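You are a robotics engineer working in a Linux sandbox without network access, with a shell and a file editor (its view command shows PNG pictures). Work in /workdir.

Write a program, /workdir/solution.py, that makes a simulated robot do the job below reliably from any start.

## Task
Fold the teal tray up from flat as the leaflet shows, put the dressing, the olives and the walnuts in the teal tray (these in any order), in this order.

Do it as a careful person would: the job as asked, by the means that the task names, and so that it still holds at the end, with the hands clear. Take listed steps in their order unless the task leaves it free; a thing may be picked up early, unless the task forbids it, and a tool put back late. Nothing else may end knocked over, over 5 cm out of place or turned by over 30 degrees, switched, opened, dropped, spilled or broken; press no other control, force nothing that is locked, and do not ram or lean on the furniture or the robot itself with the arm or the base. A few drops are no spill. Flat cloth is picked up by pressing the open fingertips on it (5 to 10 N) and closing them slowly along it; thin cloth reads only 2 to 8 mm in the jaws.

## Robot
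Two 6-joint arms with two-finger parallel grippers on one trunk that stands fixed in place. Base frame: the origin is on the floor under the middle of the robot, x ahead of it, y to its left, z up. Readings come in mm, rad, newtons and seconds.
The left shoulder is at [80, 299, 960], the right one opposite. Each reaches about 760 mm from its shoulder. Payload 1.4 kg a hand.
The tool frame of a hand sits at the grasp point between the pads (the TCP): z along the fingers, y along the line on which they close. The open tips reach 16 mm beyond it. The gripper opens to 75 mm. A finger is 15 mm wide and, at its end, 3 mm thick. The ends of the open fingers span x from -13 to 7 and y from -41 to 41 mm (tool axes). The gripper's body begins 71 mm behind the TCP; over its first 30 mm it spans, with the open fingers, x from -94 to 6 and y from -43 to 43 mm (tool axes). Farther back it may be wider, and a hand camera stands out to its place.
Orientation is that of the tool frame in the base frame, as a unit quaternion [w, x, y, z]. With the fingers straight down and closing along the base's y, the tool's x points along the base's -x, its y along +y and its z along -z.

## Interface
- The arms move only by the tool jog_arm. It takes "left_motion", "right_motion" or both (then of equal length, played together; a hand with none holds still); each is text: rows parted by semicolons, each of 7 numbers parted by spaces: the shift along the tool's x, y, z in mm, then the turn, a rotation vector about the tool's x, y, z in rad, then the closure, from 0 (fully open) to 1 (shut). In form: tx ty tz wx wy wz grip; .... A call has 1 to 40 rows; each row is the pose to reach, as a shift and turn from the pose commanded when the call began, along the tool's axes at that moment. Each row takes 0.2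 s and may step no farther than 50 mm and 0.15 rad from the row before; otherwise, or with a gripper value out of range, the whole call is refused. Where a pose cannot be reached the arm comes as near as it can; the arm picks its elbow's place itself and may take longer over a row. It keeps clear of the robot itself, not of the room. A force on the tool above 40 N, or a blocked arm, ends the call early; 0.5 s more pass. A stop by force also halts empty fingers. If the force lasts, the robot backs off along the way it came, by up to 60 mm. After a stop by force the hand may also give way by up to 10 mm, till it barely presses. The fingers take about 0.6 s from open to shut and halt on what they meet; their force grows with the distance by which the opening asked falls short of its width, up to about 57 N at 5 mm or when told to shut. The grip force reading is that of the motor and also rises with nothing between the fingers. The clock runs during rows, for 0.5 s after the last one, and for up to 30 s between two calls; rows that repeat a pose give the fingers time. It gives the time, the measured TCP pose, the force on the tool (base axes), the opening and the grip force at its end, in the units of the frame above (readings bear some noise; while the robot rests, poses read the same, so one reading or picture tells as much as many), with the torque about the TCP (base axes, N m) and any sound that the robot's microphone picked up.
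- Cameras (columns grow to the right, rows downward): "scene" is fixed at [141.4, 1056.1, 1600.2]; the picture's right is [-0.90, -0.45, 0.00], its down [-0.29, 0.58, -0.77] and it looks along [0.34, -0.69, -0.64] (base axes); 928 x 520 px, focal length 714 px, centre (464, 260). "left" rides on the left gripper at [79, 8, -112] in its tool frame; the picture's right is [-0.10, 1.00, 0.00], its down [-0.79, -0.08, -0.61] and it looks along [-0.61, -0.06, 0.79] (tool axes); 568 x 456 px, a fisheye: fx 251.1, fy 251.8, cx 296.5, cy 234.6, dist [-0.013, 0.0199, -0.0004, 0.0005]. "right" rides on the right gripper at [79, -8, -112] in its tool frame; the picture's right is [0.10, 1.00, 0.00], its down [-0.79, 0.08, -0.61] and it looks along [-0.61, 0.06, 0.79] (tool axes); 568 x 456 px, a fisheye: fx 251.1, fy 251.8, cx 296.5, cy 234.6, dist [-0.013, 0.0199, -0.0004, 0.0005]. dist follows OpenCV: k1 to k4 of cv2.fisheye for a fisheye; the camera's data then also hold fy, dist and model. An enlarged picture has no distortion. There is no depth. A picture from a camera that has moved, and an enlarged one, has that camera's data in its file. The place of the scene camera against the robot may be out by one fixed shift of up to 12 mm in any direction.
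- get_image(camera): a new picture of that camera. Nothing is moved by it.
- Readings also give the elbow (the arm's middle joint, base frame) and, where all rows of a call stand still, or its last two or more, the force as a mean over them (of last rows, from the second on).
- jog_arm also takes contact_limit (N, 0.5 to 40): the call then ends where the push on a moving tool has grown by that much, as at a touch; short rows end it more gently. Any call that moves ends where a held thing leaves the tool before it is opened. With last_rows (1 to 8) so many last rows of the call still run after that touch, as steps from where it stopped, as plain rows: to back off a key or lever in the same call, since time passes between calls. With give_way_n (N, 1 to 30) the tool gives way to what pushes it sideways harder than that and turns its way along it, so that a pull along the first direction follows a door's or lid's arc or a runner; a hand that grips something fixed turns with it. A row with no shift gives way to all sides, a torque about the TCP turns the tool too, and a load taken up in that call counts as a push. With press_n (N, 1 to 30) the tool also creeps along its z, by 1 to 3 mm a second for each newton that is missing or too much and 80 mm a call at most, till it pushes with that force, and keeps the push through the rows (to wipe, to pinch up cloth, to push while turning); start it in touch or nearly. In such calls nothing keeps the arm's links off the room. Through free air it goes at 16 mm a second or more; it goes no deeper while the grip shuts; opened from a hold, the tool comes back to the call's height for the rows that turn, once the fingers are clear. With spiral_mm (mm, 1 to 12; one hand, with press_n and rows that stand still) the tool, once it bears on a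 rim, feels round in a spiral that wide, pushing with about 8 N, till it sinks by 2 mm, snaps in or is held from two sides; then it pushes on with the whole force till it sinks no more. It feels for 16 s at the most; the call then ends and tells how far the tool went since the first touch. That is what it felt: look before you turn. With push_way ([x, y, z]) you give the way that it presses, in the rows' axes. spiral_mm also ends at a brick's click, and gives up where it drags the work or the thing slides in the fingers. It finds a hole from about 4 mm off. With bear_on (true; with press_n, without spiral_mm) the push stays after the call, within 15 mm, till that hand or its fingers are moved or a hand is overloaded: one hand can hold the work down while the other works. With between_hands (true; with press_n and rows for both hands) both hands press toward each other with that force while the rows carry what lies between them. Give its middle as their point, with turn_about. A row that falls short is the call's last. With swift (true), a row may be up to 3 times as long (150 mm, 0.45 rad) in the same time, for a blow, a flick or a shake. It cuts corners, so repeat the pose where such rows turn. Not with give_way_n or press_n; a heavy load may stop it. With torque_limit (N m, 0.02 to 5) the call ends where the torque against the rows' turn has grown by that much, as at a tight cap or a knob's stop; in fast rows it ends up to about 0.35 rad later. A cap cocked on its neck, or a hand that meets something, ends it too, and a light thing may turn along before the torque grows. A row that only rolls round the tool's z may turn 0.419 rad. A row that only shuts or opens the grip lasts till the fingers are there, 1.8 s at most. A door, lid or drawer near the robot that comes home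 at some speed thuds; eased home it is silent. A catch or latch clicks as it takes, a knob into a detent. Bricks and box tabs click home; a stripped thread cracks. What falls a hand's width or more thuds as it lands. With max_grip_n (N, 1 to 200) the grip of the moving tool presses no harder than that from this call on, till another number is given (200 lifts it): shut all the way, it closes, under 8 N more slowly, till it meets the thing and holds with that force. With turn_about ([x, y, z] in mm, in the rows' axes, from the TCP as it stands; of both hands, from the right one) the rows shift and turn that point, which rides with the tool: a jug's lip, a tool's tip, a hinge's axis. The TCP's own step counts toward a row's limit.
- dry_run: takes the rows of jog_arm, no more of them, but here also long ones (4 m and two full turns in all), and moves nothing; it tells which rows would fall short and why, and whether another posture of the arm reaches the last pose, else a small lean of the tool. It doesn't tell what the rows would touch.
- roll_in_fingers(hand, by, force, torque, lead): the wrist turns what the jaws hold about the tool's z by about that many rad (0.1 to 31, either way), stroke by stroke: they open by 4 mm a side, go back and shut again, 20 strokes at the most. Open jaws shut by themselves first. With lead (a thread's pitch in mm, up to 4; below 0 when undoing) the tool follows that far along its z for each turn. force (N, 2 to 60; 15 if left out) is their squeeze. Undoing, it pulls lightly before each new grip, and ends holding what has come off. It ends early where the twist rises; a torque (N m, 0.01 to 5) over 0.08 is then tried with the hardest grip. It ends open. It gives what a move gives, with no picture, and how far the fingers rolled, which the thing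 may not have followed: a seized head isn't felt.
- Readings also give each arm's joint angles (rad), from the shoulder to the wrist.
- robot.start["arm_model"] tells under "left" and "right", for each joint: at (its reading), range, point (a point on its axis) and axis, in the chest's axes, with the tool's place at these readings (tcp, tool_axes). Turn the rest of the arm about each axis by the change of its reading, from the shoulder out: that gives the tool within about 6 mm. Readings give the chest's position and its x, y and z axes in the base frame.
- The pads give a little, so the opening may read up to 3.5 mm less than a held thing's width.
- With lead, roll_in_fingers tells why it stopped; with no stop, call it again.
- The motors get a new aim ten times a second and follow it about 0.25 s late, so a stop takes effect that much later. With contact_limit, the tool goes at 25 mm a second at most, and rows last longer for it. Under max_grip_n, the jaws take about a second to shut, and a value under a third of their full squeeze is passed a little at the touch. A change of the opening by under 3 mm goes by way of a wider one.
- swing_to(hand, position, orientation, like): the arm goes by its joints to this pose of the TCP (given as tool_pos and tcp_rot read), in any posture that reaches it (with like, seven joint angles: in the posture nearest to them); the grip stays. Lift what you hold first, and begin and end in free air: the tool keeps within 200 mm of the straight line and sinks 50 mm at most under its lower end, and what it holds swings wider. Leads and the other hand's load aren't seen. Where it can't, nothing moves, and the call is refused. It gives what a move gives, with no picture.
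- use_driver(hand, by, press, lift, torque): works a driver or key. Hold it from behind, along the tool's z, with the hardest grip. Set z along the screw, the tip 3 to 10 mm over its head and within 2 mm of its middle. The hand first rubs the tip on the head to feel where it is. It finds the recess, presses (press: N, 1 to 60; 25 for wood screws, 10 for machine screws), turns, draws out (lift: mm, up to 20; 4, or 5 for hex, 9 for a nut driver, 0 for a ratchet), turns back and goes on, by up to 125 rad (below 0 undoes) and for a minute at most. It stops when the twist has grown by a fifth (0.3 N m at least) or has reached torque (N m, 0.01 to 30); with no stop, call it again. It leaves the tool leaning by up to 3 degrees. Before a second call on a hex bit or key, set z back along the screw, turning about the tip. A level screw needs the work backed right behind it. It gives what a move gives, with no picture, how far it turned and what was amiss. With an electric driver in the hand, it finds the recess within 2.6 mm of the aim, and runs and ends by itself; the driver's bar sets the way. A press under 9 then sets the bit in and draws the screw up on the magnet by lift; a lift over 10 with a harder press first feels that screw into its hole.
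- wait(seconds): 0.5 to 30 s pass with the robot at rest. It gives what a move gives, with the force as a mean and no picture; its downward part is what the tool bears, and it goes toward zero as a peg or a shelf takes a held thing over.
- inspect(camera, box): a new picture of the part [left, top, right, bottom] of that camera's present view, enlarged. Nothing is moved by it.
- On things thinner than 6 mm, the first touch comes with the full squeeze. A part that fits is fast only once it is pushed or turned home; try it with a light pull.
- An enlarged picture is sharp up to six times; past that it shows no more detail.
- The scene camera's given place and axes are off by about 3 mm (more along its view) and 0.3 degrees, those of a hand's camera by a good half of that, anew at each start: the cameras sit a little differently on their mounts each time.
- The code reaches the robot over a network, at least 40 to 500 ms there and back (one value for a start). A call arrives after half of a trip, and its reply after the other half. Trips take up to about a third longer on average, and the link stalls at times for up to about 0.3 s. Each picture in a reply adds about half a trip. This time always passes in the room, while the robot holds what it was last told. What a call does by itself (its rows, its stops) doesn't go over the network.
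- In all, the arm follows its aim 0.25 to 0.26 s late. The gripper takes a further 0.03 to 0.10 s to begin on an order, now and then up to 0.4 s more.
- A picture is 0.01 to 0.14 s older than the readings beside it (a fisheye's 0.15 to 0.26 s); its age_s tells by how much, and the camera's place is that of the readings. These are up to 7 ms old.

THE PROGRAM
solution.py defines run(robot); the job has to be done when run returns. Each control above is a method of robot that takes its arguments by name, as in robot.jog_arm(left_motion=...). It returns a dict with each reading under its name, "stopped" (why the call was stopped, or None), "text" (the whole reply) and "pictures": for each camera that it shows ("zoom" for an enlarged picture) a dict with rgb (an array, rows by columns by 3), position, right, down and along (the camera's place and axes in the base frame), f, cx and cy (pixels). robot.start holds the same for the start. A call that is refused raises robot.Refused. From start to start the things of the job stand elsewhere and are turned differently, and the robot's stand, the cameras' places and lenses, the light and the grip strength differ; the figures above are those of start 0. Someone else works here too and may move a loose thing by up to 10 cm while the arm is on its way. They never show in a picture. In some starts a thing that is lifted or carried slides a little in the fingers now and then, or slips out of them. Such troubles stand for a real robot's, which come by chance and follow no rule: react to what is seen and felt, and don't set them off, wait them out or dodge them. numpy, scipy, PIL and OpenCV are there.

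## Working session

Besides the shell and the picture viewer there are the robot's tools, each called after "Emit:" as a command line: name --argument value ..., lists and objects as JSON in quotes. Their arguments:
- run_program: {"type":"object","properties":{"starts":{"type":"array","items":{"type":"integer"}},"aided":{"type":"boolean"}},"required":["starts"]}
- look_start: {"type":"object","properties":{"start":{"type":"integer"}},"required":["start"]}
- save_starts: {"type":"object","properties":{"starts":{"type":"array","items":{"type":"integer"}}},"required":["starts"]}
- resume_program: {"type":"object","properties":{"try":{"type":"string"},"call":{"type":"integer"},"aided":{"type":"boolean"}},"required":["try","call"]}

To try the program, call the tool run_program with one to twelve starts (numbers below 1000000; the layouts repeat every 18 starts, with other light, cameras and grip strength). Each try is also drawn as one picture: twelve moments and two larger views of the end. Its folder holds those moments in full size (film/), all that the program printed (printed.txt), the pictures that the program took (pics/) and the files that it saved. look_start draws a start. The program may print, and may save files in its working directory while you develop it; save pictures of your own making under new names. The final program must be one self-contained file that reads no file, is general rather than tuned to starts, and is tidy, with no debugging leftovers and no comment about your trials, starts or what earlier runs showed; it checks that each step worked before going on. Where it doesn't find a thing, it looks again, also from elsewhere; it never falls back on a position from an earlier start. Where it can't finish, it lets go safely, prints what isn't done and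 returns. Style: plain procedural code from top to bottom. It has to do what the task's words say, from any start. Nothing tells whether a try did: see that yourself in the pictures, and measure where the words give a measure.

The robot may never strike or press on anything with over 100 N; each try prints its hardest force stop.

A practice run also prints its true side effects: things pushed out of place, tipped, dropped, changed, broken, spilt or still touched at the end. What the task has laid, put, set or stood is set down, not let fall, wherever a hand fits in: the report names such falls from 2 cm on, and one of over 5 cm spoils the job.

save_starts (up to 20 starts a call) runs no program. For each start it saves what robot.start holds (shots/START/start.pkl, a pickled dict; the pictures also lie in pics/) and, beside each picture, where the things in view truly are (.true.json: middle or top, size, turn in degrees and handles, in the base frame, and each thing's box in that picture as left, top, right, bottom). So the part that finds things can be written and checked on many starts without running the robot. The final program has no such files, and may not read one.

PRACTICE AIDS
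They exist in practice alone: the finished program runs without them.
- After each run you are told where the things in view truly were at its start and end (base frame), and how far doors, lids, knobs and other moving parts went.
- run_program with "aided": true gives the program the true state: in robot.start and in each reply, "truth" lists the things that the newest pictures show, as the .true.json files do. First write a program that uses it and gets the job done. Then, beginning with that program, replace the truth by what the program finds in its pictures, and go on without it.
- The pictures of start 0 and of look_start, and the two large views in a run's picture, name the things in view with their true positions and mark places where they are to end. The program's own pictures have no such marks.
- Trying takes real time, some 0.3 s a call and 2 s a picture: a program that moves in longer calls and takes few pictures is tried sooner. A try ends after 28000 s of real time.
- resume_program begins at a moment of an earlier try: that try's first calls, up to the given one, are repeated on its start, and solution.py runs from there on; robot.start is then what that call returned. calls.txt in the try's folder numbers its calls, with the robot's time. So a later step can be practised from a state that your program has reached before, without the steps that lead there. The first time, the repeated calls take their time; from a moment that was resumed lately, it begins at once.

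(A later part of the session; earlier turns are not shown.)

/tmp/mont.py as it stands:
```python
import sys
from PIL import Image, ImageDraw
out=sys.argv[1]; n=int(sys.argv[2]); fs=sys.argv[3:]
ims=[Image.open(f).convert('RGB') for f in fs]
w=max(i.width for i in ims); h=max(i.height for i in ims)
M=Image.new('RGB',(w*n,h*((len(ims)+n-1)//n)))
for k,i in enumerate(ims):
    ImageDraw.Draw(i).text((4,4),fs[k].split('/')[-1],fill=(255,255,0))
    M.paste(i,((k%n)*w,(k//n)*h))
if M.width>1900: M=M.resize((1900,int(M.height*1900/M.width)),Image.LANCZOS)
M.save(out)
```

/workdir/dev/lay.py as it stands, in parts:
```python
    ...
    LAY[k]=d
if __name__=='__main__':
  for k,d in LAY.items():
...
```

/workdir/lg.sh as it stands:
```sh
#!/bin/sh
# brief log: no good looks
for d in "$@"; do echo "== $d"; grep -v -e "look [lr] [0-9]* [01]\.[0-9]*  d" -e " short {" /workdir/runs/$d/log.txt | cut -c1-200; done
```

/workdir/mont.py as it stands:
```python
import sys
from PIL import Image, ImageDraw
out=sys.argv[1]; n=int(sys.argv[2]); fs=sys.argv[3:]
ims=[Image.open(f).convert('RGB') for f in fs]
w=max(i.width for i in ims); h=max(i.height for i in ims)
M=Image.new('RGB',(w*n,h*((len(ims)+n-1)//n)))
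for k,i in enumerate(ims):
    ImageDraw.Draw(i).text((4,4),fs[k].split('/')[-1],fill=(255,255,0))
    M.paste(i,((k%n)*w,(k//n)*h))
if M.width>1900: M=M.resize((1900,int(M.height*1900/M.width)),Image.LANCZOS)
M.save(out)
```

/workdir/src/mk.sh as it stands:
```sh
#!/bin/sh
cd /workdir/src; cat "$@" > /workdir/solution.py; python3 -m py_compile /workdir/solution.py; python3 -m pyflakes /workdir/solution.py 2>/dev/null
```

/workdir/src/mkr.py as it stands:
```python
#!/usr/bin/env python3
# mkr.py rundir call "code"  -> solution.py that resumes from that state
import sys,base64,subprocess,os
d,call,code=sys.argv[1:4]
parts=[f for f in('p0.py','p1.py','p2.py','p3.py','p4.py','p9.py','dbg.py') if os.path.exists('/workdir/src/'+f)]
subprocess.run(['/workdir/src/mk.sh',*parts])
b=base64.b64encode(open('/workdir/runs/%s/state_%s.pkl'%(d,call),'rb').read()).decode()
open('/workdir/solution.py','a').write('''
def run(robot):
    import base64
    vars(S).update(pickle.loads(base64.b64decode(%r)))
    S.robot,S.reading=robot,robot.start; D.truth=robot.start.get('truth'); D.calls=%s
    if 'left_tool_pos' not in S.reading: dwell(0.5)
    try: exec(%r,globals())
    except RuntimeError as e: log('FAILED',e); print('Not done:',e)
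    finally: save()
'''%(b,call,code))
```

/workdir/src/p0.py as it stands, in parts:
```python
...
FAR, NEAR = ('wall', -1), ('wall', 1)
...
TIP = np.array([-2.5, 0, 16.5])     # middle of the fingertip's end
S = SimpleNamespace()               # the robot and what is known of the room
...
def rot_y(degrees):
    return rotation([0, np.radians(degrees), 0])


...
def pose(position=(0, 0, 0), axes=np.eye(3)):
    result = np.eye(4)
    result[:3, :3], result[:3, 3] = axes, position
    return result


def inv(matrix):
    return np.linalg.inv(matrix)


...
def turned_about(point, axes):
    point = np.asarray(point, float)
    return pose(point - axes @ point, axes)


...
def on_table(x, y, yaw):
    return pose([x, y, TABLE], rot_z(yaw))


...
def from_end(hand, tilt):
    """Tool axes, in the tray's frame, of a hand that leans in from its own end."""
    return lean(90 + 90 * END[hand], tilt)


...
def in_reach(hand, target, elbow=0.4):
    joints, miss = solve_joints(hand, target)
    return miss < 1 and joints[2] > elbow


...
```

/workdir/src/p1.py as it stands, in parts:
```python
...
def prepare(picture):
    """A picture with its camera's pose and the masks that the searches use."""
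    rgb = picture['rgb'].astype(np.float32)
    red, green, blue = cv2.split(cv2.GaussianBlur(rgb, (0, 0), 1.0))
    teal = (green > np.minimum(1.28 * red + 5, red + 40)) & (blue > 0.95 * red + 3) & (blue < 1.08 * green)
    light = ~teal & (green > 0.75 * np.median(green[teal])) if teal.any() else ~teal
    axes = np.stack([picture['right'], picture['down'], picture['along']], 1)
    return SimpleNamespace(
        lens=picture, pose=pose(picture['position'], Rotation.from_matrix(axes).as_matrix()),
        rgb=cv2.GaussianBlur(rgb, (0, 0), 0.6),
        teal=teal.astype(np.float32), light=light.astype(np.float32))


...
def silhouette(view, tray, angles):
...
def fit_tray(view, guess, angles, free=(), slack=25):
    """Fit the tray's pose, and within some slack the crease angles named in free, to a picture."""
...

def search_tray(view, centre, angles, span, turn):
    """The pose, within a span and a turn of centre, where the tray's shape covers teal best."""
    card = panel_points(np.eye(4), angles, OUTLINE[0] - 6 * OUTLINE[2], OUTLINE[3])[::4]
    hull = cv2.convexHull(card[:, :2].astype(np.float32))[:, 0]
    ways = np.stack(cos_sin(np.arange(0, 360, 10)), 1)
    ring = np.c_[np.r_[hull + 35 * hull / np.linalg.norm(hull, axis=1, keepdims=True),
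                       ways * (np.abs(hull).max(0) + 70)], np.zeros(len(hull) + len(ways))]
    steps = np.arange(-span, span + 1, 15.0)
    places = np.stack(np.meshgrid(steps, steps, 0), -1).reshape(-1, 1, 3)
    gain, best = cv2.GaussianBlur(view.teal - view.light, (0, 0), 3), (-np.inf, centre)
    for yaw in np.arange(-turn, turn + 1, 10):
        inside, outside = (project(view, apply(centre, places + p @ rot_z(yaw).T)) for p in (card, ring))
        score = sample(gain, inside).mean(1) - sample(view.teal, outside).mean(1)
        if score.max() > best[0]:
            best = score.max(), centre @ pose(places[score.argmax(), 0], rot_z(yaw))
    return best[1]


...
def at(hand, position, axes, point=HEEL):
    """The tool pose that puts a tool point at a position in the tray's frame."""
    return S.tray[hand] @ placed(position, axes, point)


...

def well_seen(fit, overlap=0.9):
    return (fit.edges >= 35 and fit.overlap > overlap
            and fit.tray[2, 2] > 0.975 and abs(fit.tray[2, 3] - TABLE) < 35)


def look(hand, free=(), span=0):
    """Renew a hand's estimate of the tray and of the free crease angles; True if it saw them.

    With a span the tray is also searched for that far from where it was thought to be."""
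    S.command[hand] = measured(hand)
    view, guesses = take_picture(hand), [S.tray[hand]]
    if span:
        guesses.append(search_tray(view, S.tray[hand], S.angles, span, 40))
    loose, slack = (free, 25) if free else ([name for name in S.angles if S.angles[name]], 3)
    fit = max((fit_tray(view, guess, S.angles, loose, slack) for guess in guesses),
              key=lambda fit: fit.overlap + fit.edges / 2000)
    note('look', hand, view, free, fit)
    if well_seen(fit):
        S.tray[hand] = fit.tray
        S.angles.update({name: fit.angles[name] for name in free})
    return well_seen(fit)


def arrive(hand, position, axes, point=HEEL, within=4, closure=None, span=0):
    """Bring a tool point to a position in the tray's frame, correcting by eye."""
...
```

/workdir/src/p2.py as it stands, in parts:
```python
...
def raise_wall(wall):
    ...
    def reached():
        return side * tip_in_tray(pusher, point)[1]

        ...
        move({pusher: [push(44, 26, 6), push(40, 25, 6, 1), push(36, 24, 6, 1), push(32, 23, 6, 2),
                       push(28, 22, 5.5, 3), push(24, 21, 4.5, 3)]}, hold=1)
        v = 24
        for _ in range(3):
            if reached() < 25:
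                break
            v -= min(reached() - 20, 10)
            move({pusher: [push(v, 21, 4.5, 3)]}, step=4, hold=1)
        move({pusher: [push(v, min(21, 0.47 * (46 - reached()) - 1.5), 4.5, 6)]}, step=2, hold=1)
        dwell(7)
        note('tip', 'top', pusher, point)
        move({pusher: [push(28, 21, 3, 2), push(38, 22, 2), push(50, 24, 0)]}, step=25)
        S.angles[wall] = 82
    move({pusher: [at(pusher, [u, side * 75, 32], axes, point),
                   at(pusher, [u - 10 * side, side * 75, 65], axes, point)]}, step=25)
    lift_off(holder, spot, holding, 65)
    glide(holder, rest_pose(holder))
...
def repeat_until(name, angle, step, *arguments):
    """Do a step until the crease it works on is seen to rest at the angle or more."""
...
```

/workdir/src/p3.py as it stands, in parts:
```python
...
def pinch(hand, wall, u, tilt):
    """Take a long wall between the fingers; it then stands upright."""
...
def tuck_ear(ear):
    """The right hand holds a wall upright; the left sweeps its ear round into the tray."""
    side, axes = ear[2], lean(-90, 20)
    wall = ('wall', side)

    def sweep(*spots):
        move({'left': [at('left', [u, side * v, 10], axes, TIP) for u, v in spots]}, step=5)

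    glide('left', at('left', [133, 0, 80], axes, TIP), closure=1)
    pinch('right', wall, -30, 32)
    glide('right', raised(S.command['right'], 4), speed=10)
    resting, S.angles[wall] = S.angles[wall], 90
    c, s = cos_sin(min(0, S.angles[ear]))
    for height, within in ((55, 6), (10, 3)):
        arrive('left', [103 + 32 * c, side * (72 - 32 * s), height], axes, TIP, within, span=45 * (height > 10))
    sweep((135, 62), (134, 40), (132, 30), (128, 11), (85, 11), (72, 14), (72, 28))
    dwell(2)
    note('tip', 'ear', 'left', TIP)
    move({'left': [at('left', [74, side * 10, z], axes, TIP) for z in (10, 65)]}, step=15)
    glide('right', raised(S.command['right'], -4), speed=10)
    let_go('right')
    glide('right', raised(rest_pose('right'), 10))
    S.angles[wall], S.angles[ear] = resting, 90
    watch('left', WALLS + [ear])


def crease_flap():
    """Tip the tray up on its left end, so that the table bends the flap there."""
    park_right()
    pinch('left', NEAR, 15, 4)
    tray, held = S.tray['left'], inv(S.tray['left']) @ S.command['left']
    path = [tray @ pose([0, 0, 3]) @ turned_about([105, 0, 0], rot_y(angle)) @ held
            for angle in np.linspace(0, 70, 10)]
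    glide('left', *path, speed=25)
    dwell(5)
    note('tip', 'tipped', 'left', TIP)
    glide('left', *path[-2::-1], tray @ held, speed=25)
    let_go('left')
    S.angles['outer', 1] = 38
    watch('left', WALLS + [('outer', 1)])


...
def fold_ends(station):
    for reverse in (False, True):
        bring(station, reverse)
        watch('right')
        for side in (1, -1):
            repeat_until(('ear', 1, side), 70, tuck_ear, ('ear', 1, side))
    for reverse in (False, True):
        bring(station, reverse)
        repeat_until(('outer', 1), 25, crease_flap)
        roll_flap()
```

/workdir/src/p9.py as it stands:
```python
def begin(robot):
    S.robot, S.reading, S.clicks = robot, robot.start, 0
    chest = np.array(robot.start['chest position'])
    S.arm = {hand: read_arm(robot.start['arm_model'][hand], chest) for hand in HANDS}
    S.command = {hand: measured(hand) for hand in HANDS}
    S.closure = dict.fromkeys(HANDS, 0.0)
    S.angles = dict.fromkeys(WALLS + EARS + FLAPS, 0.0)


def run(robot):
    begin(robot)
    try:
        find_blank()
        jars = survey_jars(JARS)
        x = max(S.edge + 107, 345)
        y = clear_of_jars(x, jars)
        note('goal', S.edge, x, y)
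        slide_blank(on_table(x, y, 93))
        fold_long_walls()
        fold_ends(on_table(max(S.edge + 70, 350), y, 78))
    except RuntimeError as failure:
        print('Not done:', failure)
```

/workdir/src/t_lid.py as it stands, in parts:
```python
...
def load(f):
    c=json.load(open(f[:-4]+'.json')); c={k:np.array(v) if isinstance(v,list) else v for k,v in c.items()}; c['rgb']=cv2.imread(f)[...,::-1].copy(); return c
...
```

```bash
cd /workdir; ./lg.sh 060_start5;  grep -n "look l.*=" runs/060_start5/log.txt | tail -22
```

```text
== 060_start5
3 4s survey {'dressing': array([-1., -8.,  2.]), 'olives': array([ 3., -4., -2.]), 'walnuts': array([ 6.,  1., -3.])}
3 4s goal 160.0 345 171.70089556187995 (330 266 y109 t0) W -0 -0
5 6s slide [ 23. -95.   0.] -17.12701821858066 (330 266 y109 t0) W -0 -0
15 22s slide [  3. -23.   0.] -17.33243958080743 (349 191 y110 t0) W 0 0
34 54s slide [ 10. -11.   0.] -7.378131502112836 (342 179 y100 t0) W 0 0
51 81s slide [ 6. -8.  0.] -4.962891505774223 (346 176 y98 t0) W 0 0
72 110s    push r [-74.  82.  -1.] c [-69.  61.  -3.] F [3. 5. 9.] g 0.0 (346 176 y98 t0) W 0 0
75 120s    top r [-66.  -8. 118.] c [-64.  -7. 117.] F [-1.  2. -0.] g 0.0 (346 176 y98 t0) W 0 1
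81 130s STEP crease_wall ('wall', -1) est W -1 -0 |0 0 o0 t0 i0 |0 0 o0 t0 i0 TRUE (349 174 y98 t0) W 0 1
94 146s    push r [-74.  84.  -1.] c [-69.  61.  -3.] F [-4.  7.  7.] g 0.0 (349 174 y98 t0) W 0 1
97 155s    top r [-67.  13. 120.] c [-64.  -8. 118.] F [-2.  6.  6.] g 0.0 (373 178 y98 t62) W 62 6
103 165s STEP crease_wall ('wall', -1) est W 29 0 |0 0 o0 t0 i0 |0 0 o0 t0 i0 TRUE (351 176 y97 t0) W 30 6
116 181s    push l [ 80. -82.   9.] c [ 82. -58.   7.] F [ 1. -6.  2.] g 0.0 (351 176 y97 t0) W 34 -0
119 190s    top l [81. -2. 98.] c [82.  5. 99.] F [ 0. -2.  1.] g 0.0 (333 173 y97 t52) W 44 52
125 200s STEP crease_wall ('wall', 1) est W 34 22 |0 0 o0 t0 i0 |0 0 o0 t0 i0 TRUE (349 175 y96 t0) W 34 24
132 209s    press r [-31.  17.  -7.] c [-72.  27. -37.] F [-1.  3. 23.] g 0.0 (349 175 y96 t0) W 34 24
139 217s    80 l [ 55. -44.  25.] c [ 55. -31.  25.] F [ 2. -4. -0.] g 0.0 (349 175 y96 t0) W 91 24
143 229s    top l [ 55. -21.  12.] c [61. -3.  6.] F [ 0. -3.  6.] g 0.0 (349 175 y96 t0) W 143 24 |-12 0 o0 t1 i-0 |-12 0 o0 t1 i-0
150 240s STEP raise_wall ('wall', -1) est W 86 24 |-1 0 o0 t0 i0 |0 0 o0 t0 i0 TRUE (349 175 y96 t0) W 85 24
155 247s    press l [24. -9. -2.] c [ 51.  18. -18.] F [-1. -1. 24.] g 0.0 (349 175 y96 t0) W 85 24
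162 255s    80 r [-53.  46.  29.] c [-55.  33.  35.] F [-2.  5.  2.] g 0.0 (349 175 y97 t0) W 85 85
166 268s    top r [-54.  19.  13.] c [-66.  19.   4.] F [-5.  6. 12.] g 0.0 (349 175 y97 t0) W 85 162 |-1 -77 o0 t1 i-0 |-1 -77 o0 t1 i-0
173 279s STEP raise_wall ('wall', 1) est W 87 97 |-1 10 o0 t0 i0 |0 0 o0 t0 i0 TRUE (350 175 y97 t0) W 85 97 |-1 -43 o0 t1 i-0 |-1 -43 o0 t1 i-0
174 284s mark bring [ 5. -3.  0.] -19.37684397646086 (350 175 y97 t0) W 85 97 |-1 -43 o0 t1 i-0 |-1 -43 o0 t1 i-0
181 292s    pinch l [ 0. 42. 13.] c [-0. 44. 13.] F [-0. -0. -1.] g 1.2 (354 175 y96 t0) W 84 91 |-1 -43 o0 t1 i-0 |-1 -43 o0 t1 i-0
184 297s    carried l [11. 35. 14.] c [11. 36. 13.] F [1. 1. 0.] g 1.2 (359 170 y76 t1) W 84 90 |-1 -43 o0 t1 i-0 |-1 -43 o0 t1 i-0
188 302s mark bring [ -4. -18.  -0.] 0.2888567469751848 (359 170 y76 t0) W 84 90 |-1 -43 o0 t1 i-0 |-1 -43 o0 t1 i-0
205 329s    pinch r [-30.  46.  14.] c [-30.  46.  13.] F [-0. -1.  1.] g 1.2 (357 171 y77 t0) W 84 90 |-1 -43 o0 t1 i-0 |-1 -43 o0 t1 i-0
210 335s    look l 187 0.88 BAD d4 [136.  78.  13.] 
212 336s    look l 176 0.88 BAD d3 [132.  82.   8.] 
214 338s    look l 176 0.89 BAD d4 [133.  81.  10.] 
217 348s    ear l [74. 24. 10.] c [72. 28. 10.] F [-0. -2. -0.] g 0.0 (353 172 y78 t0) W 84 90 |-1 172 o1 t1 i-0 |-1 -43 o0 t1 i-0
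225 363s STEP tuck_ear ('ear', 1, 1) est W 86 90 |-1 85 o0 t0 i0 |-2 0 o0 t0 i0 TRUE (354 173 y78 t0) W 84 90 |-1 98 o1 t1 i-0 |-1 -43 o0 t1 i-0
238 381s    pinch r [-30. -48.  16.] c [-30. -47.  13.] F [-1. -0.  1.] g 1.2 (356 173 y77 t0) W 92 90 |-1 98 o1 t1 i-0 |-1 -43 o0 t1 i-0
250 401s    ear l [ 72. -27.  10.] c [ 72. -28.  10.] F [-1.  2.  2.] g 0.0 (354 172 y77 t0) W 92 90 |163 98 o1 t1 i-0 |-1 -43 o0 t1 i-0
258 415s STEP tuck_ear ('ear', 1, -1) est W 86 91 |84 85 o0 t0 i0 |-2 0 o0 t0 i0 TRUE (355 174 y77 t0) W 85 90 |93 98 o1 t1 i-0 |-1 -43 o0 t1 i-0
259 420s mark bring [ 2. -3. -0.] 180.0214468137915 (355 174 y77 t0) W 85 90 |93 98 o1 t1 i-0 |-1 -43 o0 t1 i-0
266 428s    pinch l [-29.  47.  12.] c [-30.  46.  13.] F [0. 1. 0.] g 1.2 (350 175 y77 t0) W 85 92 |93 98 o0 t1 i-0 |-1 -43 o0 t1 i-0
271 442s    carried l [ 23. -46.  18.] c [ 27. -48.  13.] F [1. 1. 4.] g 1.2 (349 171 y77 t1) W 88 85 |-43 -1 o0 t1 i-0 |98 93 o1 t1 i-0
275 448s mark bring [ 7. -3. -0.] 0.1869787524188382 (349 171 y77 t0) W 85 88 |93 98 o1 t1 i-0 |-1 -43 o0 t1 i-0
289 477s    pinch r [-30.  48.  13.] c [-30.  48.  13.] F [-0.  0.  2.] g 1.2 (345 171 y77 t0) W 88 90 |-43 -1 o0 t1 i-0 |98 93 o1 t1 i-0
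294 483s    look l 210 0.84 BAD d4 [133.  83.  13.] 
297 493s    ear l [71. 23. 10.] c [72. 28. 10.] F [-0. -2.  0.] g 0.0 (341 171 y77 t0) W 88 90 |-43 172 o0 t1 i-0 |98 93 o1 t1 i0
305 508s STEP tuck_ear ('ear', 1, 1) est W 90 85 |10 86 o0 t0 i0 |85 84 o0 t0 i0 TRUE (342 172 y77 t0) W 88 85 |-43 98 o0 t1 i-0 |98 93 o1 t1 i0
312 520s    pinch r [-30. -47.  11.] c [-30. -46.  13.] F [ 2. -1.  0.] g 1.2 (342 173 y76 t0) W 88 85 |-43 98 o0 t1 i-0 |98 92 o1 t1 i0
322 538s    ear l [ 72. -29.   9.] c [ 72. -28.  10.] F [0. 0. 1.] g 0.0 (342 172 y76 t0) W 87 85 |-44 98 o0 t1 i-0 |98 92 o1 t1 i0
330 552s STEP tuck_ear ('ear', 1, -1) est W 89 84 |90 86 o0 t0 i0 |85 84 o0 t0 i0 TRUE (342 172 y76 t0) W 87 85 |-44 98 o0 t1 i-0 |98 92 o1 t1 i0
331 557s mark bring [14. -1. -0.] 1.2890699022481158 (342 172 y76 t0) W 87 85 |-44 98 o0 t1 i-0 |98 92 o1 t1 i0
341 569s    pinch l [17. 48. 14.] c [15. 48. 13.] F [-1.  1.  0.] g 1.2 (335 173 y75 t0) W 87 91 |-44 98 o0 t1 i-0 |98 92 o1 t1 i0
342 573s   ! ['left hand out of reach, approached as far as the arm can: row 16 (row 16: joint 6 at its end (1 is at the shoulder); short by 6.0 mm and 0.07 rad)']
344 579s    tipped l [49. 47. 75.] c [53. 48. 77.] F [-0.  0.  1.] g 1.2 (348 204 y76 t41) W 92 92 |-66 98 o39 t2 i1 |98 92 o1 t1 i0
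345 580s   ! ['left hand out of reach, approached as far as the arm can: row 3 (row 3: joint 6 at its end (1 is at the shoulder); short by 4.0 mm and 0.035 rad)']
347 583s   ! ['left hand out of reach, approached as far as the arm can: row 2 (row 2: joint 6 at its end (1 is at the shoulder); short by 17.0 mm and 0.0 rad)']
349 585s STEP crease_flap ('outer', 1) est W 94 84 |90 86 o19 t0 i0 |85 84 o0 t0 i0 TRUE (346 187 y76 t0) W 92 85 |-44 98 o18 t1 i1 |98 92 o-0 t0 i0
359 598s    pinch l [16. 48. 13.] c [15. 48. 13.] F [-1. -1. -0.] g 1.2 (340 188 y76 t0) W 92 91 |-44 98 o18 t1 i1 |98 92 o0 t0 i0
360 602s   ! ['left hand out of reach, approached as far as the arm can: row 15 (row 15: joint 6 at its end (1 is at the shoulder); short by 3.0 mm and 0.035 rad)']
362 608s    tipped l [47. 45. 72.] c [48. 48. 74.] F [-1.  1.  1.] g 1.2 (353 218 y76 t39) W 92 92 |-64 98 o38 t1 i1 |98 92 o0 t0 i0
363 609s   ! ['left hand out of reach, approached as far as the arm can: row 3 (row 3: joint 6 at its end (1 is at the shoulder); short by 5.0 mm and 0.035 rad)']
365 612s   ! ['left hand out of reach, approached as far as the arm can: row 2 (row 2: joint 6 at its end (1 is at the shoulder); short by 9.0 mm and 0.0 rad)']
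367 614s STEP crease_flap ('outer', 1) est W 95 84 |90 86 o19 t0 i0 |85 84 o0 t0 i0 TRUE (350 199 y76 t0) W 92 85 |-44 98 o18 t1 i1 |98 92 o0 t0 i0
379 629s    pinch l [15. 48. 13.] c [15. 48. 13.] F [-1.  1. -1.] g 1.2 (344 200 y76 t0) W 92 91 |-44 98 o18 t1 i1 |98 92 o0 t0 i0
380 633s   ! ['left hand out of reach, approached as far as the arm can: row 15 (row 15: joint 6 at its end (1 is at the shoulder); short by 7.0 mm and 0.07 rad)']
382 638s    tipped l [44. 46. 70.] c [48. 48. 74.] F [-0.  1.  2.] g 1.2 (356 227 y76 t37) W 92 92 |-67 98 o37 t1 i1 |98 92 o0 t0 i0
383 640s   ! ['left hand out of reach, approached as far as the arm can: row 3 (row 3: joint 6 at its end (1 is at the shoulder); short by 4.0 mm and 0.035 rad)']
385 643s   ! ['left hand out of reach, approached as far as the arm can: row 2 (row 2: joint 6 at its end (1 is at the shoulder); short by 9.0 mm and 0.0 rad)']
387 645s STEP crease_flap ('outer', 1) est W 95 84 |90 86 o19 t0 i0 |85 84 o0 t0 i0 TRUE (353 208 y77 t0) W 92 85 |-44 98 o18 t1 i1 |98 92 o-0 t0 i0
397 657s    pinch l [14. 47. 12.] c [15. 48. 13.] F [-0.  1.  0.] g 1.2 (348 209 y76 t0) W 92 91 |-44 98 o18 t1 i1 |98 92 o0 t0 i0
398 661s   ! ['left hand out of reach, approached as far as the arm can: row 15 (row 15: joint 6 at its end (1 is at the shoulder); short by 8.0 mm and 0.07 rad)']
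400 667s    tipped l [42. 47. 69.] c [48. 48. 74.] F [-0.  1.  1.] g 1.2 (358 235 y77 t25) W 92 88 |-46 98 o19 t1 i1 |98 92 o0 t0 i0
401 669s   ! ['left hand out of reach, approached as far as the arm can: row 3 (row 3: joint 6 at its end (1 is at the shoulder); short by 4.0 mm and 0.035 rad)']
403 672s   ! ['left hand out of reach, approached as far as the arm can: row 3 (row 3: joint 6 at its end (1 is at the shoulder); short by 33.0 mm and 0.017 rad)']
405 673s STEP crease_flap ('outer', 1) est W 95 84 |90 86 o20 t0 i0 |85 84 o0 t0 i0 TRUE (357 224 y77 t0) W 92 85 |-44 98 o19 t1 i1 |98 92 o0 t0 i0
41:81 130s    look l 197 0.98  d2 [70. -2. 84.] w-=-1/0 w+=-0/1
50:103 165s    look l 195 0.98  d4 [68. -1. 86.] w-=29/30 w+=0/6
59:125 200s    look l 197 0.98  d6 [70. -3. 88.] w-=34/34 w+=22/24
69:150 240s    look l 166 0.98  d9 [70. -9. 90.] w-=86/85 w+=24/24 e+-=-1/-1 e--=0/-1
78:173 279s    look l 115 0.94  d2 [69. -1. 83.] w-=87/85 w+=97/97 e++=10/-43 e-+=0/-43
87:190 306s    look l 139 0.94  d21 [91.  4. 88.] w-=85/84 w+=91/90 e++=13/-43 e+-=-1/-1 e-+=0/-43 e--=-2/-1
99:225 363s    look l 137 0.97  d8 [70. -7. 80.] w-=86/84 w+=90/90 e++=85/98
111:258 415s    look l 154 0.97  d8 [67. -5. 87.] w-=86/85 w+=91/90 e+-=84/93
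120:280 460s    look l 141 0.95  d4 [73.  1. 85.] w-=91/88 w+=84/85 e++=-0/-1 e+-=10/-43
127:305 508s    look l 148 0.95  d5 [68. -6. 82.] w-=90/88 w+=85/85 e++=86/98
135:330 552s    look l 158 0.95  d6 [70. -4. 86.] w-=89/87 w+=84/85 e+-=90/-44
138:333 558s    look l 151 0.95  d1 [70. -0. 85.] w-=89/87 w+=84/85
146:349 585s    look l 150 0.96  d11 [56. -4. 83.] w-=94/92 w+=84/85 o+=19/18
156:367 614s    look l 150 0.96  d10 [59. -0. 82.] w-=95/92 w+=84/85 o+=19/18
167:387 645s    look l 154 0.96  d8 [64.  1. 81.] w-=95/92 w+=84/85 o+=19/18
177:405 673s    look l 155 0.96  d13 [56.  1. 80.] w-=95/92 w+=84/85 o+=20/19
```

```bash
cd /workdir/src; cat > off.py <<'E'
# offline: load program pieces with a start's arm model
import pickle,numpy as np
src=''.join(open('/workdir/src/'+f).read() for f in('p0.py','p1.py','p2.py','p3.py','p9.py'))
exec(src)
def note(*a): pass
np.set_printoptions(precision=2,suppress=True,linewidth=200)
class R: start=pickle.load(open('/workdir/shots/2/start.pkl','rb'))
begin(R)
E
cat > t_tip.py <<'E'
exec(open('off.py').read())
print(S.arm['left'].limits)
for x,y in((350,170),(376,147),(425,166),(350,200)):
  for yaw in(70,78,90,100):
    tray=on_table(x,y,yaw); S.tray={'left':tray}
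    out=[]
    for t0 in(4,-10,-20):
        held=inv(tray)@at('left',[15,47,13],from_end('left',t0),TIP)
        ok=[a for a in range(0,91,2) if in_reach('left',tray@pose([0,0,3])@turned_about([105,0,0],rot_y(a))@held,0.2)]
        out.append((t0,ok[0],ok[-1]) if ok else None)
    print(x,y,yaw,out)
E
python3 t_tip.py
```

```text
[[-2.58  3.02]
 [-1.54  2.06]
 [ 0.03  3.05]
 [-1.54  1.54]
 [ 0.03  3.11]
 [-2.06  2.06]]
350 170 70 [(4, 0, 36), (-10, 0, 48), (-20, 0, 56)]
350 170 78 [(4, 0, 44), (-10, 0, 54), (-20, 0, 62)]
350 170 90 [(4, 0, 54), (-10, 0, 64), (-20, 0, 72)]
350 170 100 [(4, 0, 62), (-10, 0, 72), (-20, 0, 78)]
376 147 70 [(4, 0, 40), (-10, 0, 52), (-20, 0, 60)]
376 147 78 [(4, 0, 48), (-10, 0, 60), (-20, 0, 66)]
376 147 90 [(4, 0, 58), (-10, 0, 70), (-20, 0, 76)]
376 147 100 [(4, 0, 68), (-10, 0, 78), (-20, 0, 84)]
425 166 70 [(4, 0, 38), (-10, 0, 48), (-20, 0, 56)]
425 166 78 [(4, 0, 46), (-10, 0, 58), (-20, 0, 64)]
425 166 90 [(4, 0, 58), (-10, 0, 68), (-20, 0, 76)]
425 166 100 [(4, 0, 66), (-10, 0, 78), (-20, 0, 84)]
350 200 70 [(4, 0, 30), (-10, 0, 42), (-20, 0, 50)]
350 200 78 [(4, 0, 38), (-10, 0, 50), (-20, 0, 56)]
350 200 90 [(4, 0, 48), (-10, 0, 58), (-20, 0, 66)]
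350 200 100 [(4, 0, 56), (-10, 0, 66), (-20, 0, 74)]
```

```bash
cd /workdir/src; cat > vl.py <<'E'
# vl.py run call call ... -> /tmp/v.png with model overlay
exec(open('/workdir/src/off.py').read())
import sys
def load(l):
    return prepare({**l['lens'],'rgb':cv2.imdecode(l['png'],1)})
def overlay(l,fit=None):
    v=load(l); f=fit or l['fit']; im=np.ascontiguousarray(v.lens['rgb'][...,::-1]).copy()
    m=silhouette(v,f['tray'],f['angles']).astype(np.uint8)
    cv2.drawContours(im,cv2.findContours(m,cv2.RETR_LIST,cv2.CHAIN_APPROX_NONE)[0],-1,(0,0,255),1)
    cv2.putText(im,'%d %s %d %.2f'%(l['call'],l['hand'],f['edges'],f['overlap']),(5,20),0,0.6,(255,255,0),2)
    return im
if __name__=='__main__':
    L=pickle.load(open('/workdir/runs/%s/looks.pkl'%sys.argv[1],'rb'))
    ims=[overlay(l) for l in L if str(l['call']) in sys.argv[2:]]
    while len(ims)%2: ims.append(ims[0]*0)
    cv2.imwrite('/tmp/v.png',np.vstack([np.hstack(ims[i:i+2]) for i in range(0,len(ims),2)]))
E
python3 vl.py 060_start2 175 177 188 318
```

```text
(no output)
```

View /tmp/v.png

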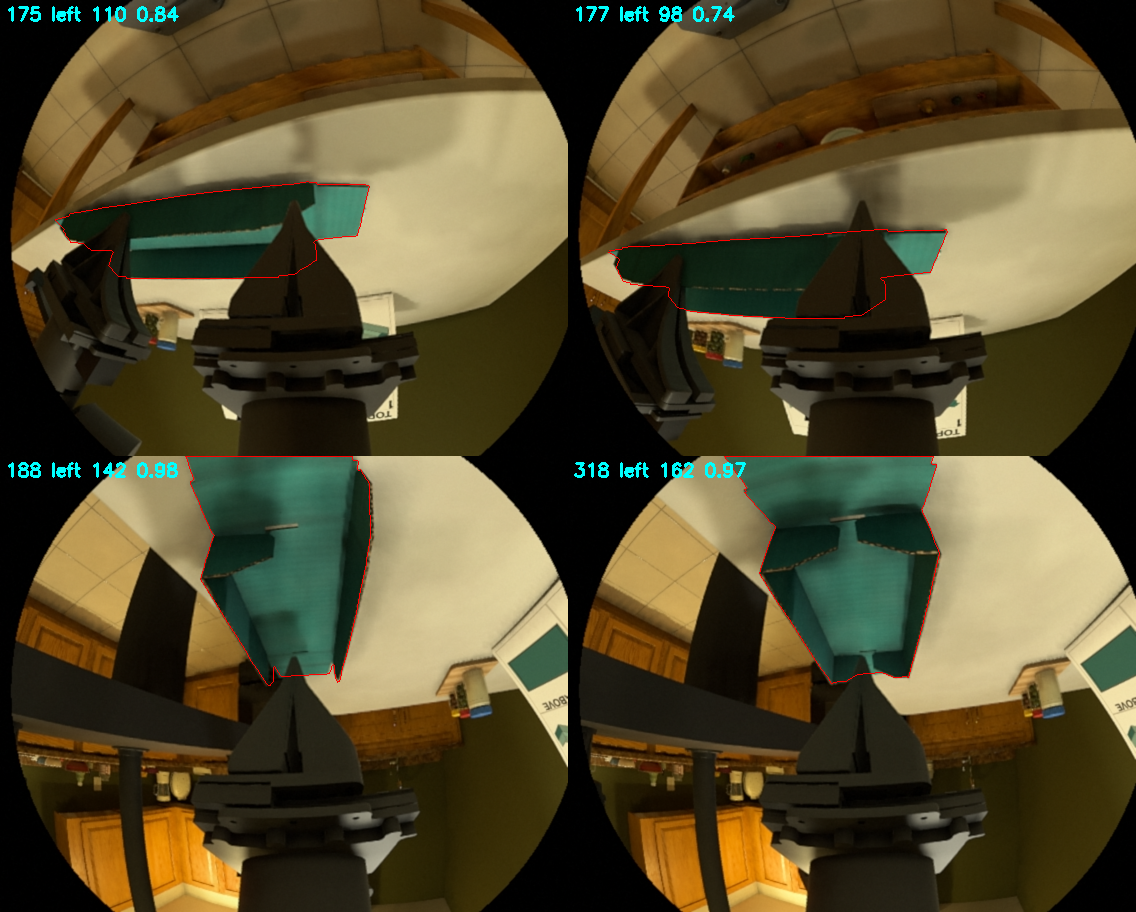

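```bash
cd /workdir/src; python3 - <<'E'
p=open('p1.py').read()
p=p.replace("""    light = ~teal & (green > 0.75 * np.median(green[teal])) if teal.any() else ~teal
""","""    light = ~teal & (green > max(0.3 * np.percentile(green, 90), 0.75 * np.median(np.r_[0, green[teal]])))
""")
p=p.replace('''def search_tray(''','''def scan_creases(view, tray, angles, free):
    """The angles with each free crease set where the tray's shape covers teal clearly better, if it does."""
    gain = view.teal - view.light
    for name in free:
        trials = [angles] + [{**angles, name: angle} for angle in range(-60 * (name[0] == 'ear'), 101, 10)]
        scores = np.array([(silhouette(view, tray, trial) * gain).sum() for trial in trials])
        if scores.max() > scores[0] + 150:
            angles = trials[scores.argmax()]
    return angles


def search_tray(''')
p=p.replace('''    note('look', hand, view, free, fit)
''','''    scanned = scan_creases(view, fit.tray, fit.angles, free)
    if scanned is not fit.angles:
        fit = max(fit, fit_tray(view, fit.tray, scanned, free), key=quality)
    note('look', hand, view, free, fit)
''')
p=p.replace('''    fit = max((fit_tray(view, guess, S.angles, loose, slack) for guess in guesses),
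              key=lambda fit: fit.overlap + fit.edges / 2000)
''','''    fit = max((fit_tray(view, guess, S.angles, loose, slack) for guess in guesses), key=quality)
''')
p=p.replace('''def well_seen(''','''def quality(fit):
    return fit.overlap + fit.edges / 2000


def well_seen(''')
open('p1.py','w').write(p)
E
cat > t_look.py <<'E'
exec(open('/workdir/src/vl.py').read().split("if __name__")[0])
import time
for run in sys.argv[1:]:
  for l in pickle.load(open('/workdir/runs/%s/looks.pkl'%run,'rb')):
    if not l['free'] and l['fit']['overlap']>0.92: continue
    v=load(l); take_picture=lambda h:v; h=l['hand']; S.tray={h:l['prior']}; S.angles=dict(l['angles']); got=[]
    def note(k,*a): got.append(a[-1])
    t=time.time(); look(h,l['free'],span=150 if l['free'] else 0); f=got[0]
    print(run,l['call'],h[0],'%d %.2f -> %d %.2f'%(l['fit']['edges'],l['fit']['overlap'],f.edges,f.overlap),' '.join('%s%s=%.0f/%.0f'%(k[0][0],''.join('+-'[x<0] for x in k[1:]),f.angles.get(k,0),l['true'].get(k,-99)) for k in l['free']),'%.1fs'%(time.time()-t))
E
python3 t_look.py 060_start5 060_start2
```

```text
060_start5 81 l 197 0.98 -> 197 0.98 w-=-1/0 w+=-0/1 0.3s
060_start5 103 l 195 0.98 -> 195 0.98 w-=29/30 w+=0/6 0.2s
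060_start5 125 l 197 0.98 -> 197 0.98 w-=34/34 w+=22/24 0.2s
060_start5 150 l 166 0.98 -> 166 0.98 w-=86/85 w+=24/24 e+-=-1/-1 e--=0/-1 0.4s
060_start5 173 l 115 0.94 -> 154 0.97 w-=86/85 w+=98/97 e++=-44/-43 e-+=-43/-43 0.4s
060_start5 190 l 139 0.94 -> 150 0.96 w-=85/84 w+=91/90 e++=-43/-43 e+-=-2/-1 e-+=0/-43 e--=-2/-1 0.5s
060_start5 208 l 193 0.91 -> 193 0.93  0.1s
060_start5 210 l 187 0.88 -> 187 0.94  0.1s
060_start5 212 l 176 0.88 -> 176 0.94  0.1s
060_start5 214 l 176 0.89 -> 176 0.94  0.1s
060_start5 225 l 137 0.97 -> 137 0.97 w-=86/84 w+=90/90 e++=85/98 0.3s
060_start5 258 l 154 0.97 -> 154 0.97 w-=86/85 w+=91/90 e+-=80/93 0.4s
060_start5 280 l 141 0.95 -> 152 0.97 w-=89/88 w+=85/85 e++=-0/-1 e+-=-43/-43 0.4s
060_start5 292 l 222 0.91 -> 222 0.95  0.1s
060_start5 294 l 210 0.84 -> 210 0.96  0.1s
060_start5 305 l 148 0.95 -> 149 0.95 w-=90/88 w+=85/85 e++=82/98 0.3s
060_start5 330 l 158 0.95 -> 168 0.97 w-=88/87 w+=85/85 e+-=-43/-44 0.3s
060_start5 333 l 151 0.95 -> 151 0.95 w-=89/87 w+=84/85 0.2s
060_start5 349 l 150 0.96 -> 150 0.96 w-=94/92 w+=84/85 o+=19/18 0.3s
060_start5 367 l 150 0.96 -> 150 0.96 w-=95/92 w+=84/85 o+=19/18 0.3s
060_start5 387 l 154 0.96 -> 154 0.96 w-=95/92 w+=84/85 o+=19/18 0.3s
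060_start5 405 l 155 0.96 -> 155 0.96 w-=95/92 w+=84/85 o+=20/19 0.3s
060_start2 48 l 198 0.98 -> 198 0.98 w-=1/0 w+=-0/1 0.2s
060_start2 72 l 190 0.98 -> 190 0.98 w-=31/31 w+=-0/1 0.3s
060_start2 98 l 197 0.98 -> 197 0.98 w-=34/35 w+=24/24 0.2s
060_start2 122 l 165 0.98 -> 165 0.98 w-=87/86 w+=26/24 e+-=-0/-1 e--=0/-1 0.4s
060_start2 145 l 132 0.97 -> 133 0.97 w-=88/86 w+=86/87 e++=-8/-8 e-+=0/-8 0.4s
060_start2 163 l 113 0.98 -> 113 0.98 w-=88/86 w+=87/87 e++=-8/-8 e+-=-1/-1 e-+=0/-8 e--=0/-1 0.4s
060_start2 175 l 110 0.84 -> 116 0.93  0.1s
060_start2 177 l 98 0.74 -> 98 0.94  0.1s
060_start2 188 l 142 0.98 -> 142 0.98 w-=88/86 w+=88/87 e++=85/97 0.3s
060_start2 219 l 145 0.97 -> 145 0.97 w-=88/86 w+=87/87 e+-=87/91 0.3s
060_start2 241 l 144 0.98 -> 144 0.98 w-=90/87 w+=86/86 e++=1/-1 e+-=-7/-8 0.3s
060_start2 253 l 103 0.82 -> 103 0.94  0.1s
060_start2 255 l 99 0.74 -> 99 0.93  0.1s
060_start2 266 l 161 0.98 -> 161 0.98 w-=89/87 w+=86/86 e++=86/96 0.3s
060_start2 301 l 172 0.97 -> 172 0.97 w-=88/87 w+=86/86 e+-=85/92 0.3s
060_start2 304 l 173 0.97 -> 173 0.97 w-=88/87 w+=86/86 0.3s
060_start2 318 l 162 0.97 -> 173 0.97 w-=88/87 w+=86/86 o+=24/24 0.3s
060_start2 334 l 157 0.97 -> 170 0.97 w-=88/87 w+=87/86 o+=23/24 0.3s
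060_start2 348 l 173 0.97 -> 173 0.97 w-=89/87 w+=87/86 o+=23/24 0.3s
060_start2 362 l 168 0.97 -> 168 0.97 w-=88/86 w+=87/86 o+=23/24 0.3s
```

```bash
cd /workdir/src; python3 - <<'E'
p=open('p3.py').read()
p=p.replace("pinch('left', NEAR, 15, 4)","pinch('left', NEAR, 15, -12)")
p=p.replace("""            for angle in np.linspace(0, 70, 10)]
""","""            for angle in range(0, 66, 5)]
    path = [target for target in path if in_reach('left', target)]
""")
p=p.replace("S.angles['outer', 1] = 38","S.angles['outer', 1] = 30")
p=p.replace("repeat_until(('outer', 1), 25, crease_flap)","repeat_until(('outer', 1), 18, crease_flap)")
p=p.replace("""    for height, within in ((55, 6), (10, 3)):
        arrive('left', [103 + 32 * c, side * (72 - 32 * s), height], axes, TIP, within, span=45 * (height > 10))
    sweep(""","""    start = 103 + 32 * c, 72 - 32 * s
    arrive('left', [start[0], side * start[1], 55], axes, TIP, span=45)
    sweep(start, """)
open('p3.py','w').write(p)
p=open('p2.py').read()
p=p.replace("0.47 * (46 - reached()) - 1.5","0.47 * (46 - reached())")
open('p2.py','w').write(p)
E
./mkr.py 060_start2 302 "
st=on_table(376,140,78)
for r in (False,True):
    bring(st,r)
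    repeat_until(('outer', 1), 18, crease_flap)
    roll_flap()
"
```

```text
(no output)
```

Emit:
resume_program --try "060_start2" --call 302 --aided true

```text
start 2: the program ran to its end; ended at 559 s after 62 calls; force stops 0; side effects: none; picture: runs/061_start2/film.png
truly, at the start (base frame, mm): teal tray middle [413.0, 118.0, 741.0], turned -82.0 degrees; dressing middle [659.0, -130.0, 796.0], turned -46.0 degrees; teal tray inside top [417.0, 118.0, 742.0], turned -82.0 degrees; olives middle [667.0, -209.0, 790.0], turned -38.0 degrees; walnuts middle [675.0, -289.0, 783.0], turned -30.0 degrees; teal tray front wall middle [347.0, 109.0, 741.0], turned to -0.0 degrees (shut 90.0, open 0.0); teal tray left front ear middle [332.0, 230.0, 741.0], turned to 0.0 degrees (shut 90.0, open 0.0); teal tray right front ear middle [365.0, -12.0, 741.0], turned to 0.0 degrees (shut 90.0, open 0.0); teal tray left outer wall middle [396.0, 244.0, 741.0], turned to 0.0 degrees (shut 90.0, open 0.0); teal tray right outer wall middle [431.0, -8.0, 741.0], turned to 0.0 degrees (shut 90.0, open 0.0); teal tray left wall top middle [393.0, 267.0, 741.0], turned to -0.0 degrees (shut 90.0, open 0.0); teal tray right wall top middle [434.0, -31.0, 741.0], turned to -0.0 degrees (shut 90.0, open 0.0); teal tray back wall middle [480.0, 127.0, 741.0], turned to -0.0 degrees (shut 90.0, open 0.0); teal tray left inner wall middle [390.0, 289.0, 741.0], turned to -0.0 degrees (shut 90.0, open 0.0); teal tray right inner wall middle [437.0, -53.0, 741.0], turned to -0.0 degrees (shut 90.0, open 0.0); teal tray left back ear middle [461.0, 248.0, 741.0], turned to 0.0 degrees (shut 90.0, open 0.0)
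truly, at the end (base frame, mm): teal tray middle [375.0, 148.0, 741.0], turned 75.0 degrees; dressing middle [659.0, -130.0, 796.0], turned -46.0 degrees; teal tray inside top [371.0, 150.0, 742.0], turned 75.0 degrees; olives middle [667.0, -209.0, 790.0], turned -38.0 degrees; walnuts middle [675.0, -289.0, 783.0], turned -30.0 degrees; teal tray right inner wall middle [404.0, 258.0, 790.0], turned to 33.8 degrees (shut 90.0, open 0.0); teal tray right wall top middle [408.0, 275.0, 776.0], turned to 59.5 degrees (shut 90.0, open 0.0); teal tray right front ear middle [428.0, 242.0, 761.0], turned to 89.1 degrees (shut 90.0, open 0.0); teal tray right back ear middle [374.0, 256.0, 762.0], turned to 89.2 degrees (shut 90.0, open 0.0); teal tray right outer wall middle [405.0, 263.0, 758.0], turned to 52.0 degrees (shut 90.0, open 0.0); teal tray left front ear middle [377.0, 44.0, 761.0], turned to 96.9 degrees (shut 90.0, open 0.0); teal tray left back ear middle [322.0, 56.0, 762.0], turned to 91.1 degrees (shut 90.0, open 0.0); teal tray front wall middle [421.0, 137.0, 762.0], turned to 86.6 degrees (shut 90.0, open 0.0); teal tray back wall middle [329.0, 161.0, 762.0], turned to 86.0 degrees (shut 90.0, open 0.0); teal tray left outer wall middle [343.0, 26.0, 741.0], turned to 0.5 degrees (shut 90.0, open 0.0); teal tray left wall top middle [337.0, 3.0, 741.0], turned to -0.0 degrees (shut 90.0, open 0.0)
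truly, parts that move: teal tray front wall turns from 90 (shut) to 0 (open) degrees: -0 at the start, -0.1 to 146.3 on the way, 86.6 at the end; teal tray left front ear turns from 90 (shut) to 0 (open) degrees: 0 at the start, -21.1 to 172 on the way, 96.9 at the end; teal tray right front ear turns from 90 (shut) to 0 (open) degrees: 0 at the start, -21.1 to 163.4 on the way, 89.1 at the end; teal tray left outer wall turns from 90 (shut) to 0 (open) degrees: 0 at the start, 0 to 1 on the way, 0.5 at the end; teal tray right outer wall turns from 90 (shut) to 0 (open) degrees: 0 at the start, 0 to 90.7 on the way, 52 at the end; teal tray left wall top turns from 90 (shut) to 0 (open) degrees: -0 at the start, -0 to -0 on the way, -0 at the end; teal tray right wall top turns from 90 (shut) to 0 (open) degrees: -0 at the start, -0 to 103.3 on the way, 59.5 at the end; teal tray back wall turns from 90 (shut) to 0 (open) degrees: -0 at the start, -0 to 144.5 on the way, 86 at the end
Not done: no click
```

```bash
cd /workdir; cat runs/061_start2/log.txt | cut -c1-220; ls runs/061_start2/pics | grep png | tail -20
```

```text
303 460s mark bring [-1. -5. -0.] 1.0363582041376418 (376 147 y76 t0) W 87 86 |92 96 o1 t-0 i-0 |97 91 o0 t-0 i?
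305 462s    look l 173 0.97  d1 [72. -0. 86.] w-=88/87 w+=86/86
308 467s    look l 107 0.98  d6 [22. 45. 66.] 
311 471s    pinch l [16. 47. 13.] c [15. 47. 13.] F [-0.  0.  1.] g 1.0 (373 147 y76 t0) W 87 90 |92 96 o1 t-0 i-0 |97 91 o0 t-0 i?
314 481s    tipped l [65. 46. 88.] c [64. 47. 84.] F [2. 0. 9.] g 1.0 (386 193 y76 t54) W 87 91 |91 96 o55 t1 i1 |97 91 o0 t-0 i?
319 493s    look l 167 0.98  d5 [68.  0. 84.] w-=88/87 w+=86/86 o+=30/29
319 493s STEP crease_flap ('outer', 1) est W 88 86 |85 86 o30 t0 i0 |85 87 o0 t0 i0 TRUE (375 147 y76 t0) W 87 86 |91 96 o29 t1 i1 |97 91 o0 t-0 i?
323 503s    look r 159 0.97  d18 [-77.  -6.  83.] 
325 505s    look r 153 0.96  d3 [-41.  48.  59.] 
327 507s    look r 154 0.95  d2 [-35.  45.  60.] 
330 511s    pinch r [-29.  48.  13.] c [-30.  47.  13.] F [-1.  0.  0.] g 1.0 (374 147 y76 t0) W 87 90 |91 96 o29 t1 i1 |97 91 o0 t-0 i?
331 511s    look l 116 0.95  d2 [152.  10. 106.] o+=29/29
333 513s    look l 136 0.94  d3 [215.   6.  68.] o+=30/29
339 526s    roll l [89.  0. 31.] c [90.  0. 29.] F [ 0. -1.  1.] g 38.8 (374 146 y75 t0) W 87 90 |92 96 o91 t86 i16 |97 91 o0 t-0 i?
341 527s    roll l [91.  1. 24.] c [92.  0. 23.] F [ 1. -1.  1.] g 31.9 (374 146 y75 t0) W 87 90 |92 95 o91 t103 i16 |97 91 o0 t-0 i?
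343 529s    roll l [94.  1. 20.] c [95.  0. 18.] F [ 1. -2. -0.] g 24.4 (374 146 y75 t0) W 87 90 |91 94 o91 t103 i34 |97 91 o0 t-0 i?
345 531s    roll l [98.  1. 16.] c [101.   0.  11.] F [ 1.  1. 13.] g 14.4 (374 146 y75 t0) W 87 90 |90 94 o91 t103 i55 |97 91 o0 t-0 i?
347 532s    shut l [100.   1.  16.] c [103.   0.  11.] F [ 0.  0. 14.] g 14.0 (374 146 y75 t0) W 87 90 |90 93 o90 t102 i57 |97 91 o0 t-0 i?
350 536s    seat l [100.   2.  12.] c [103.  -0.   5.] F [-1.  1. 17.] g 15.5 (374 146 y75 t0) W 87 90 |90 92 o90 t102 i57 |97 91 o0 t-0 i?
353 541s    seat l [99.  0.  8.] c [103.  -0.   3.] F [ 0.  2. 15.] g 17.2 (374 146 y75 t0) W 87 90 |90 92 o90 t102 i57 |97 91 o0 t-0 i?
356 546s    seat l [100.   0.   6.] c [103.  -0.   1.] F [-0.  2. 13.] g 17.2 (374 147 y75 t0) W 87 90 |89 91 o89 t100 i61 |97 91 o0 t-0 i?
364 559s    look l 113 0.95  d11 [61. -1. 82.] w-=91/87 w+=91/86
364 559s STEP roll 0 est W 91 91 |85 86 o90 t90 i90 |85 87 o0 t0 i0 TRUE (375 148 y75 t0) W 87 86 |89 89 o52 t60 i34 |97 91 o0 t-0 i?
364 559s FAILED no click
348_left.png
351_left.png
354_left.png
358_left.png
363_left.png
368_right.png
370_right.png
372_right.png
375_right.png
376_left.png
378_left.png
384_left.png
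386_left.png
388_left.png
391_left.png
393_left.png
396_left.png
399_left.png
402_left.png
411_left.png
```

```bash
cd /workdir/runs/061_start2/pics; python3 /workdir/mont.py /tmp/m.png 3 384_left.png 386_left.png 388_left.png 391_left.png 393_left.png 402_left.png; cd ../..; grep -l "click" 05*/printed.txt; grep -h -A22 "^r0\|look.*r0" 056_start2/printed.txt | cut -c1-200 | head -60
```

```text
056_start2/printed.txt
```

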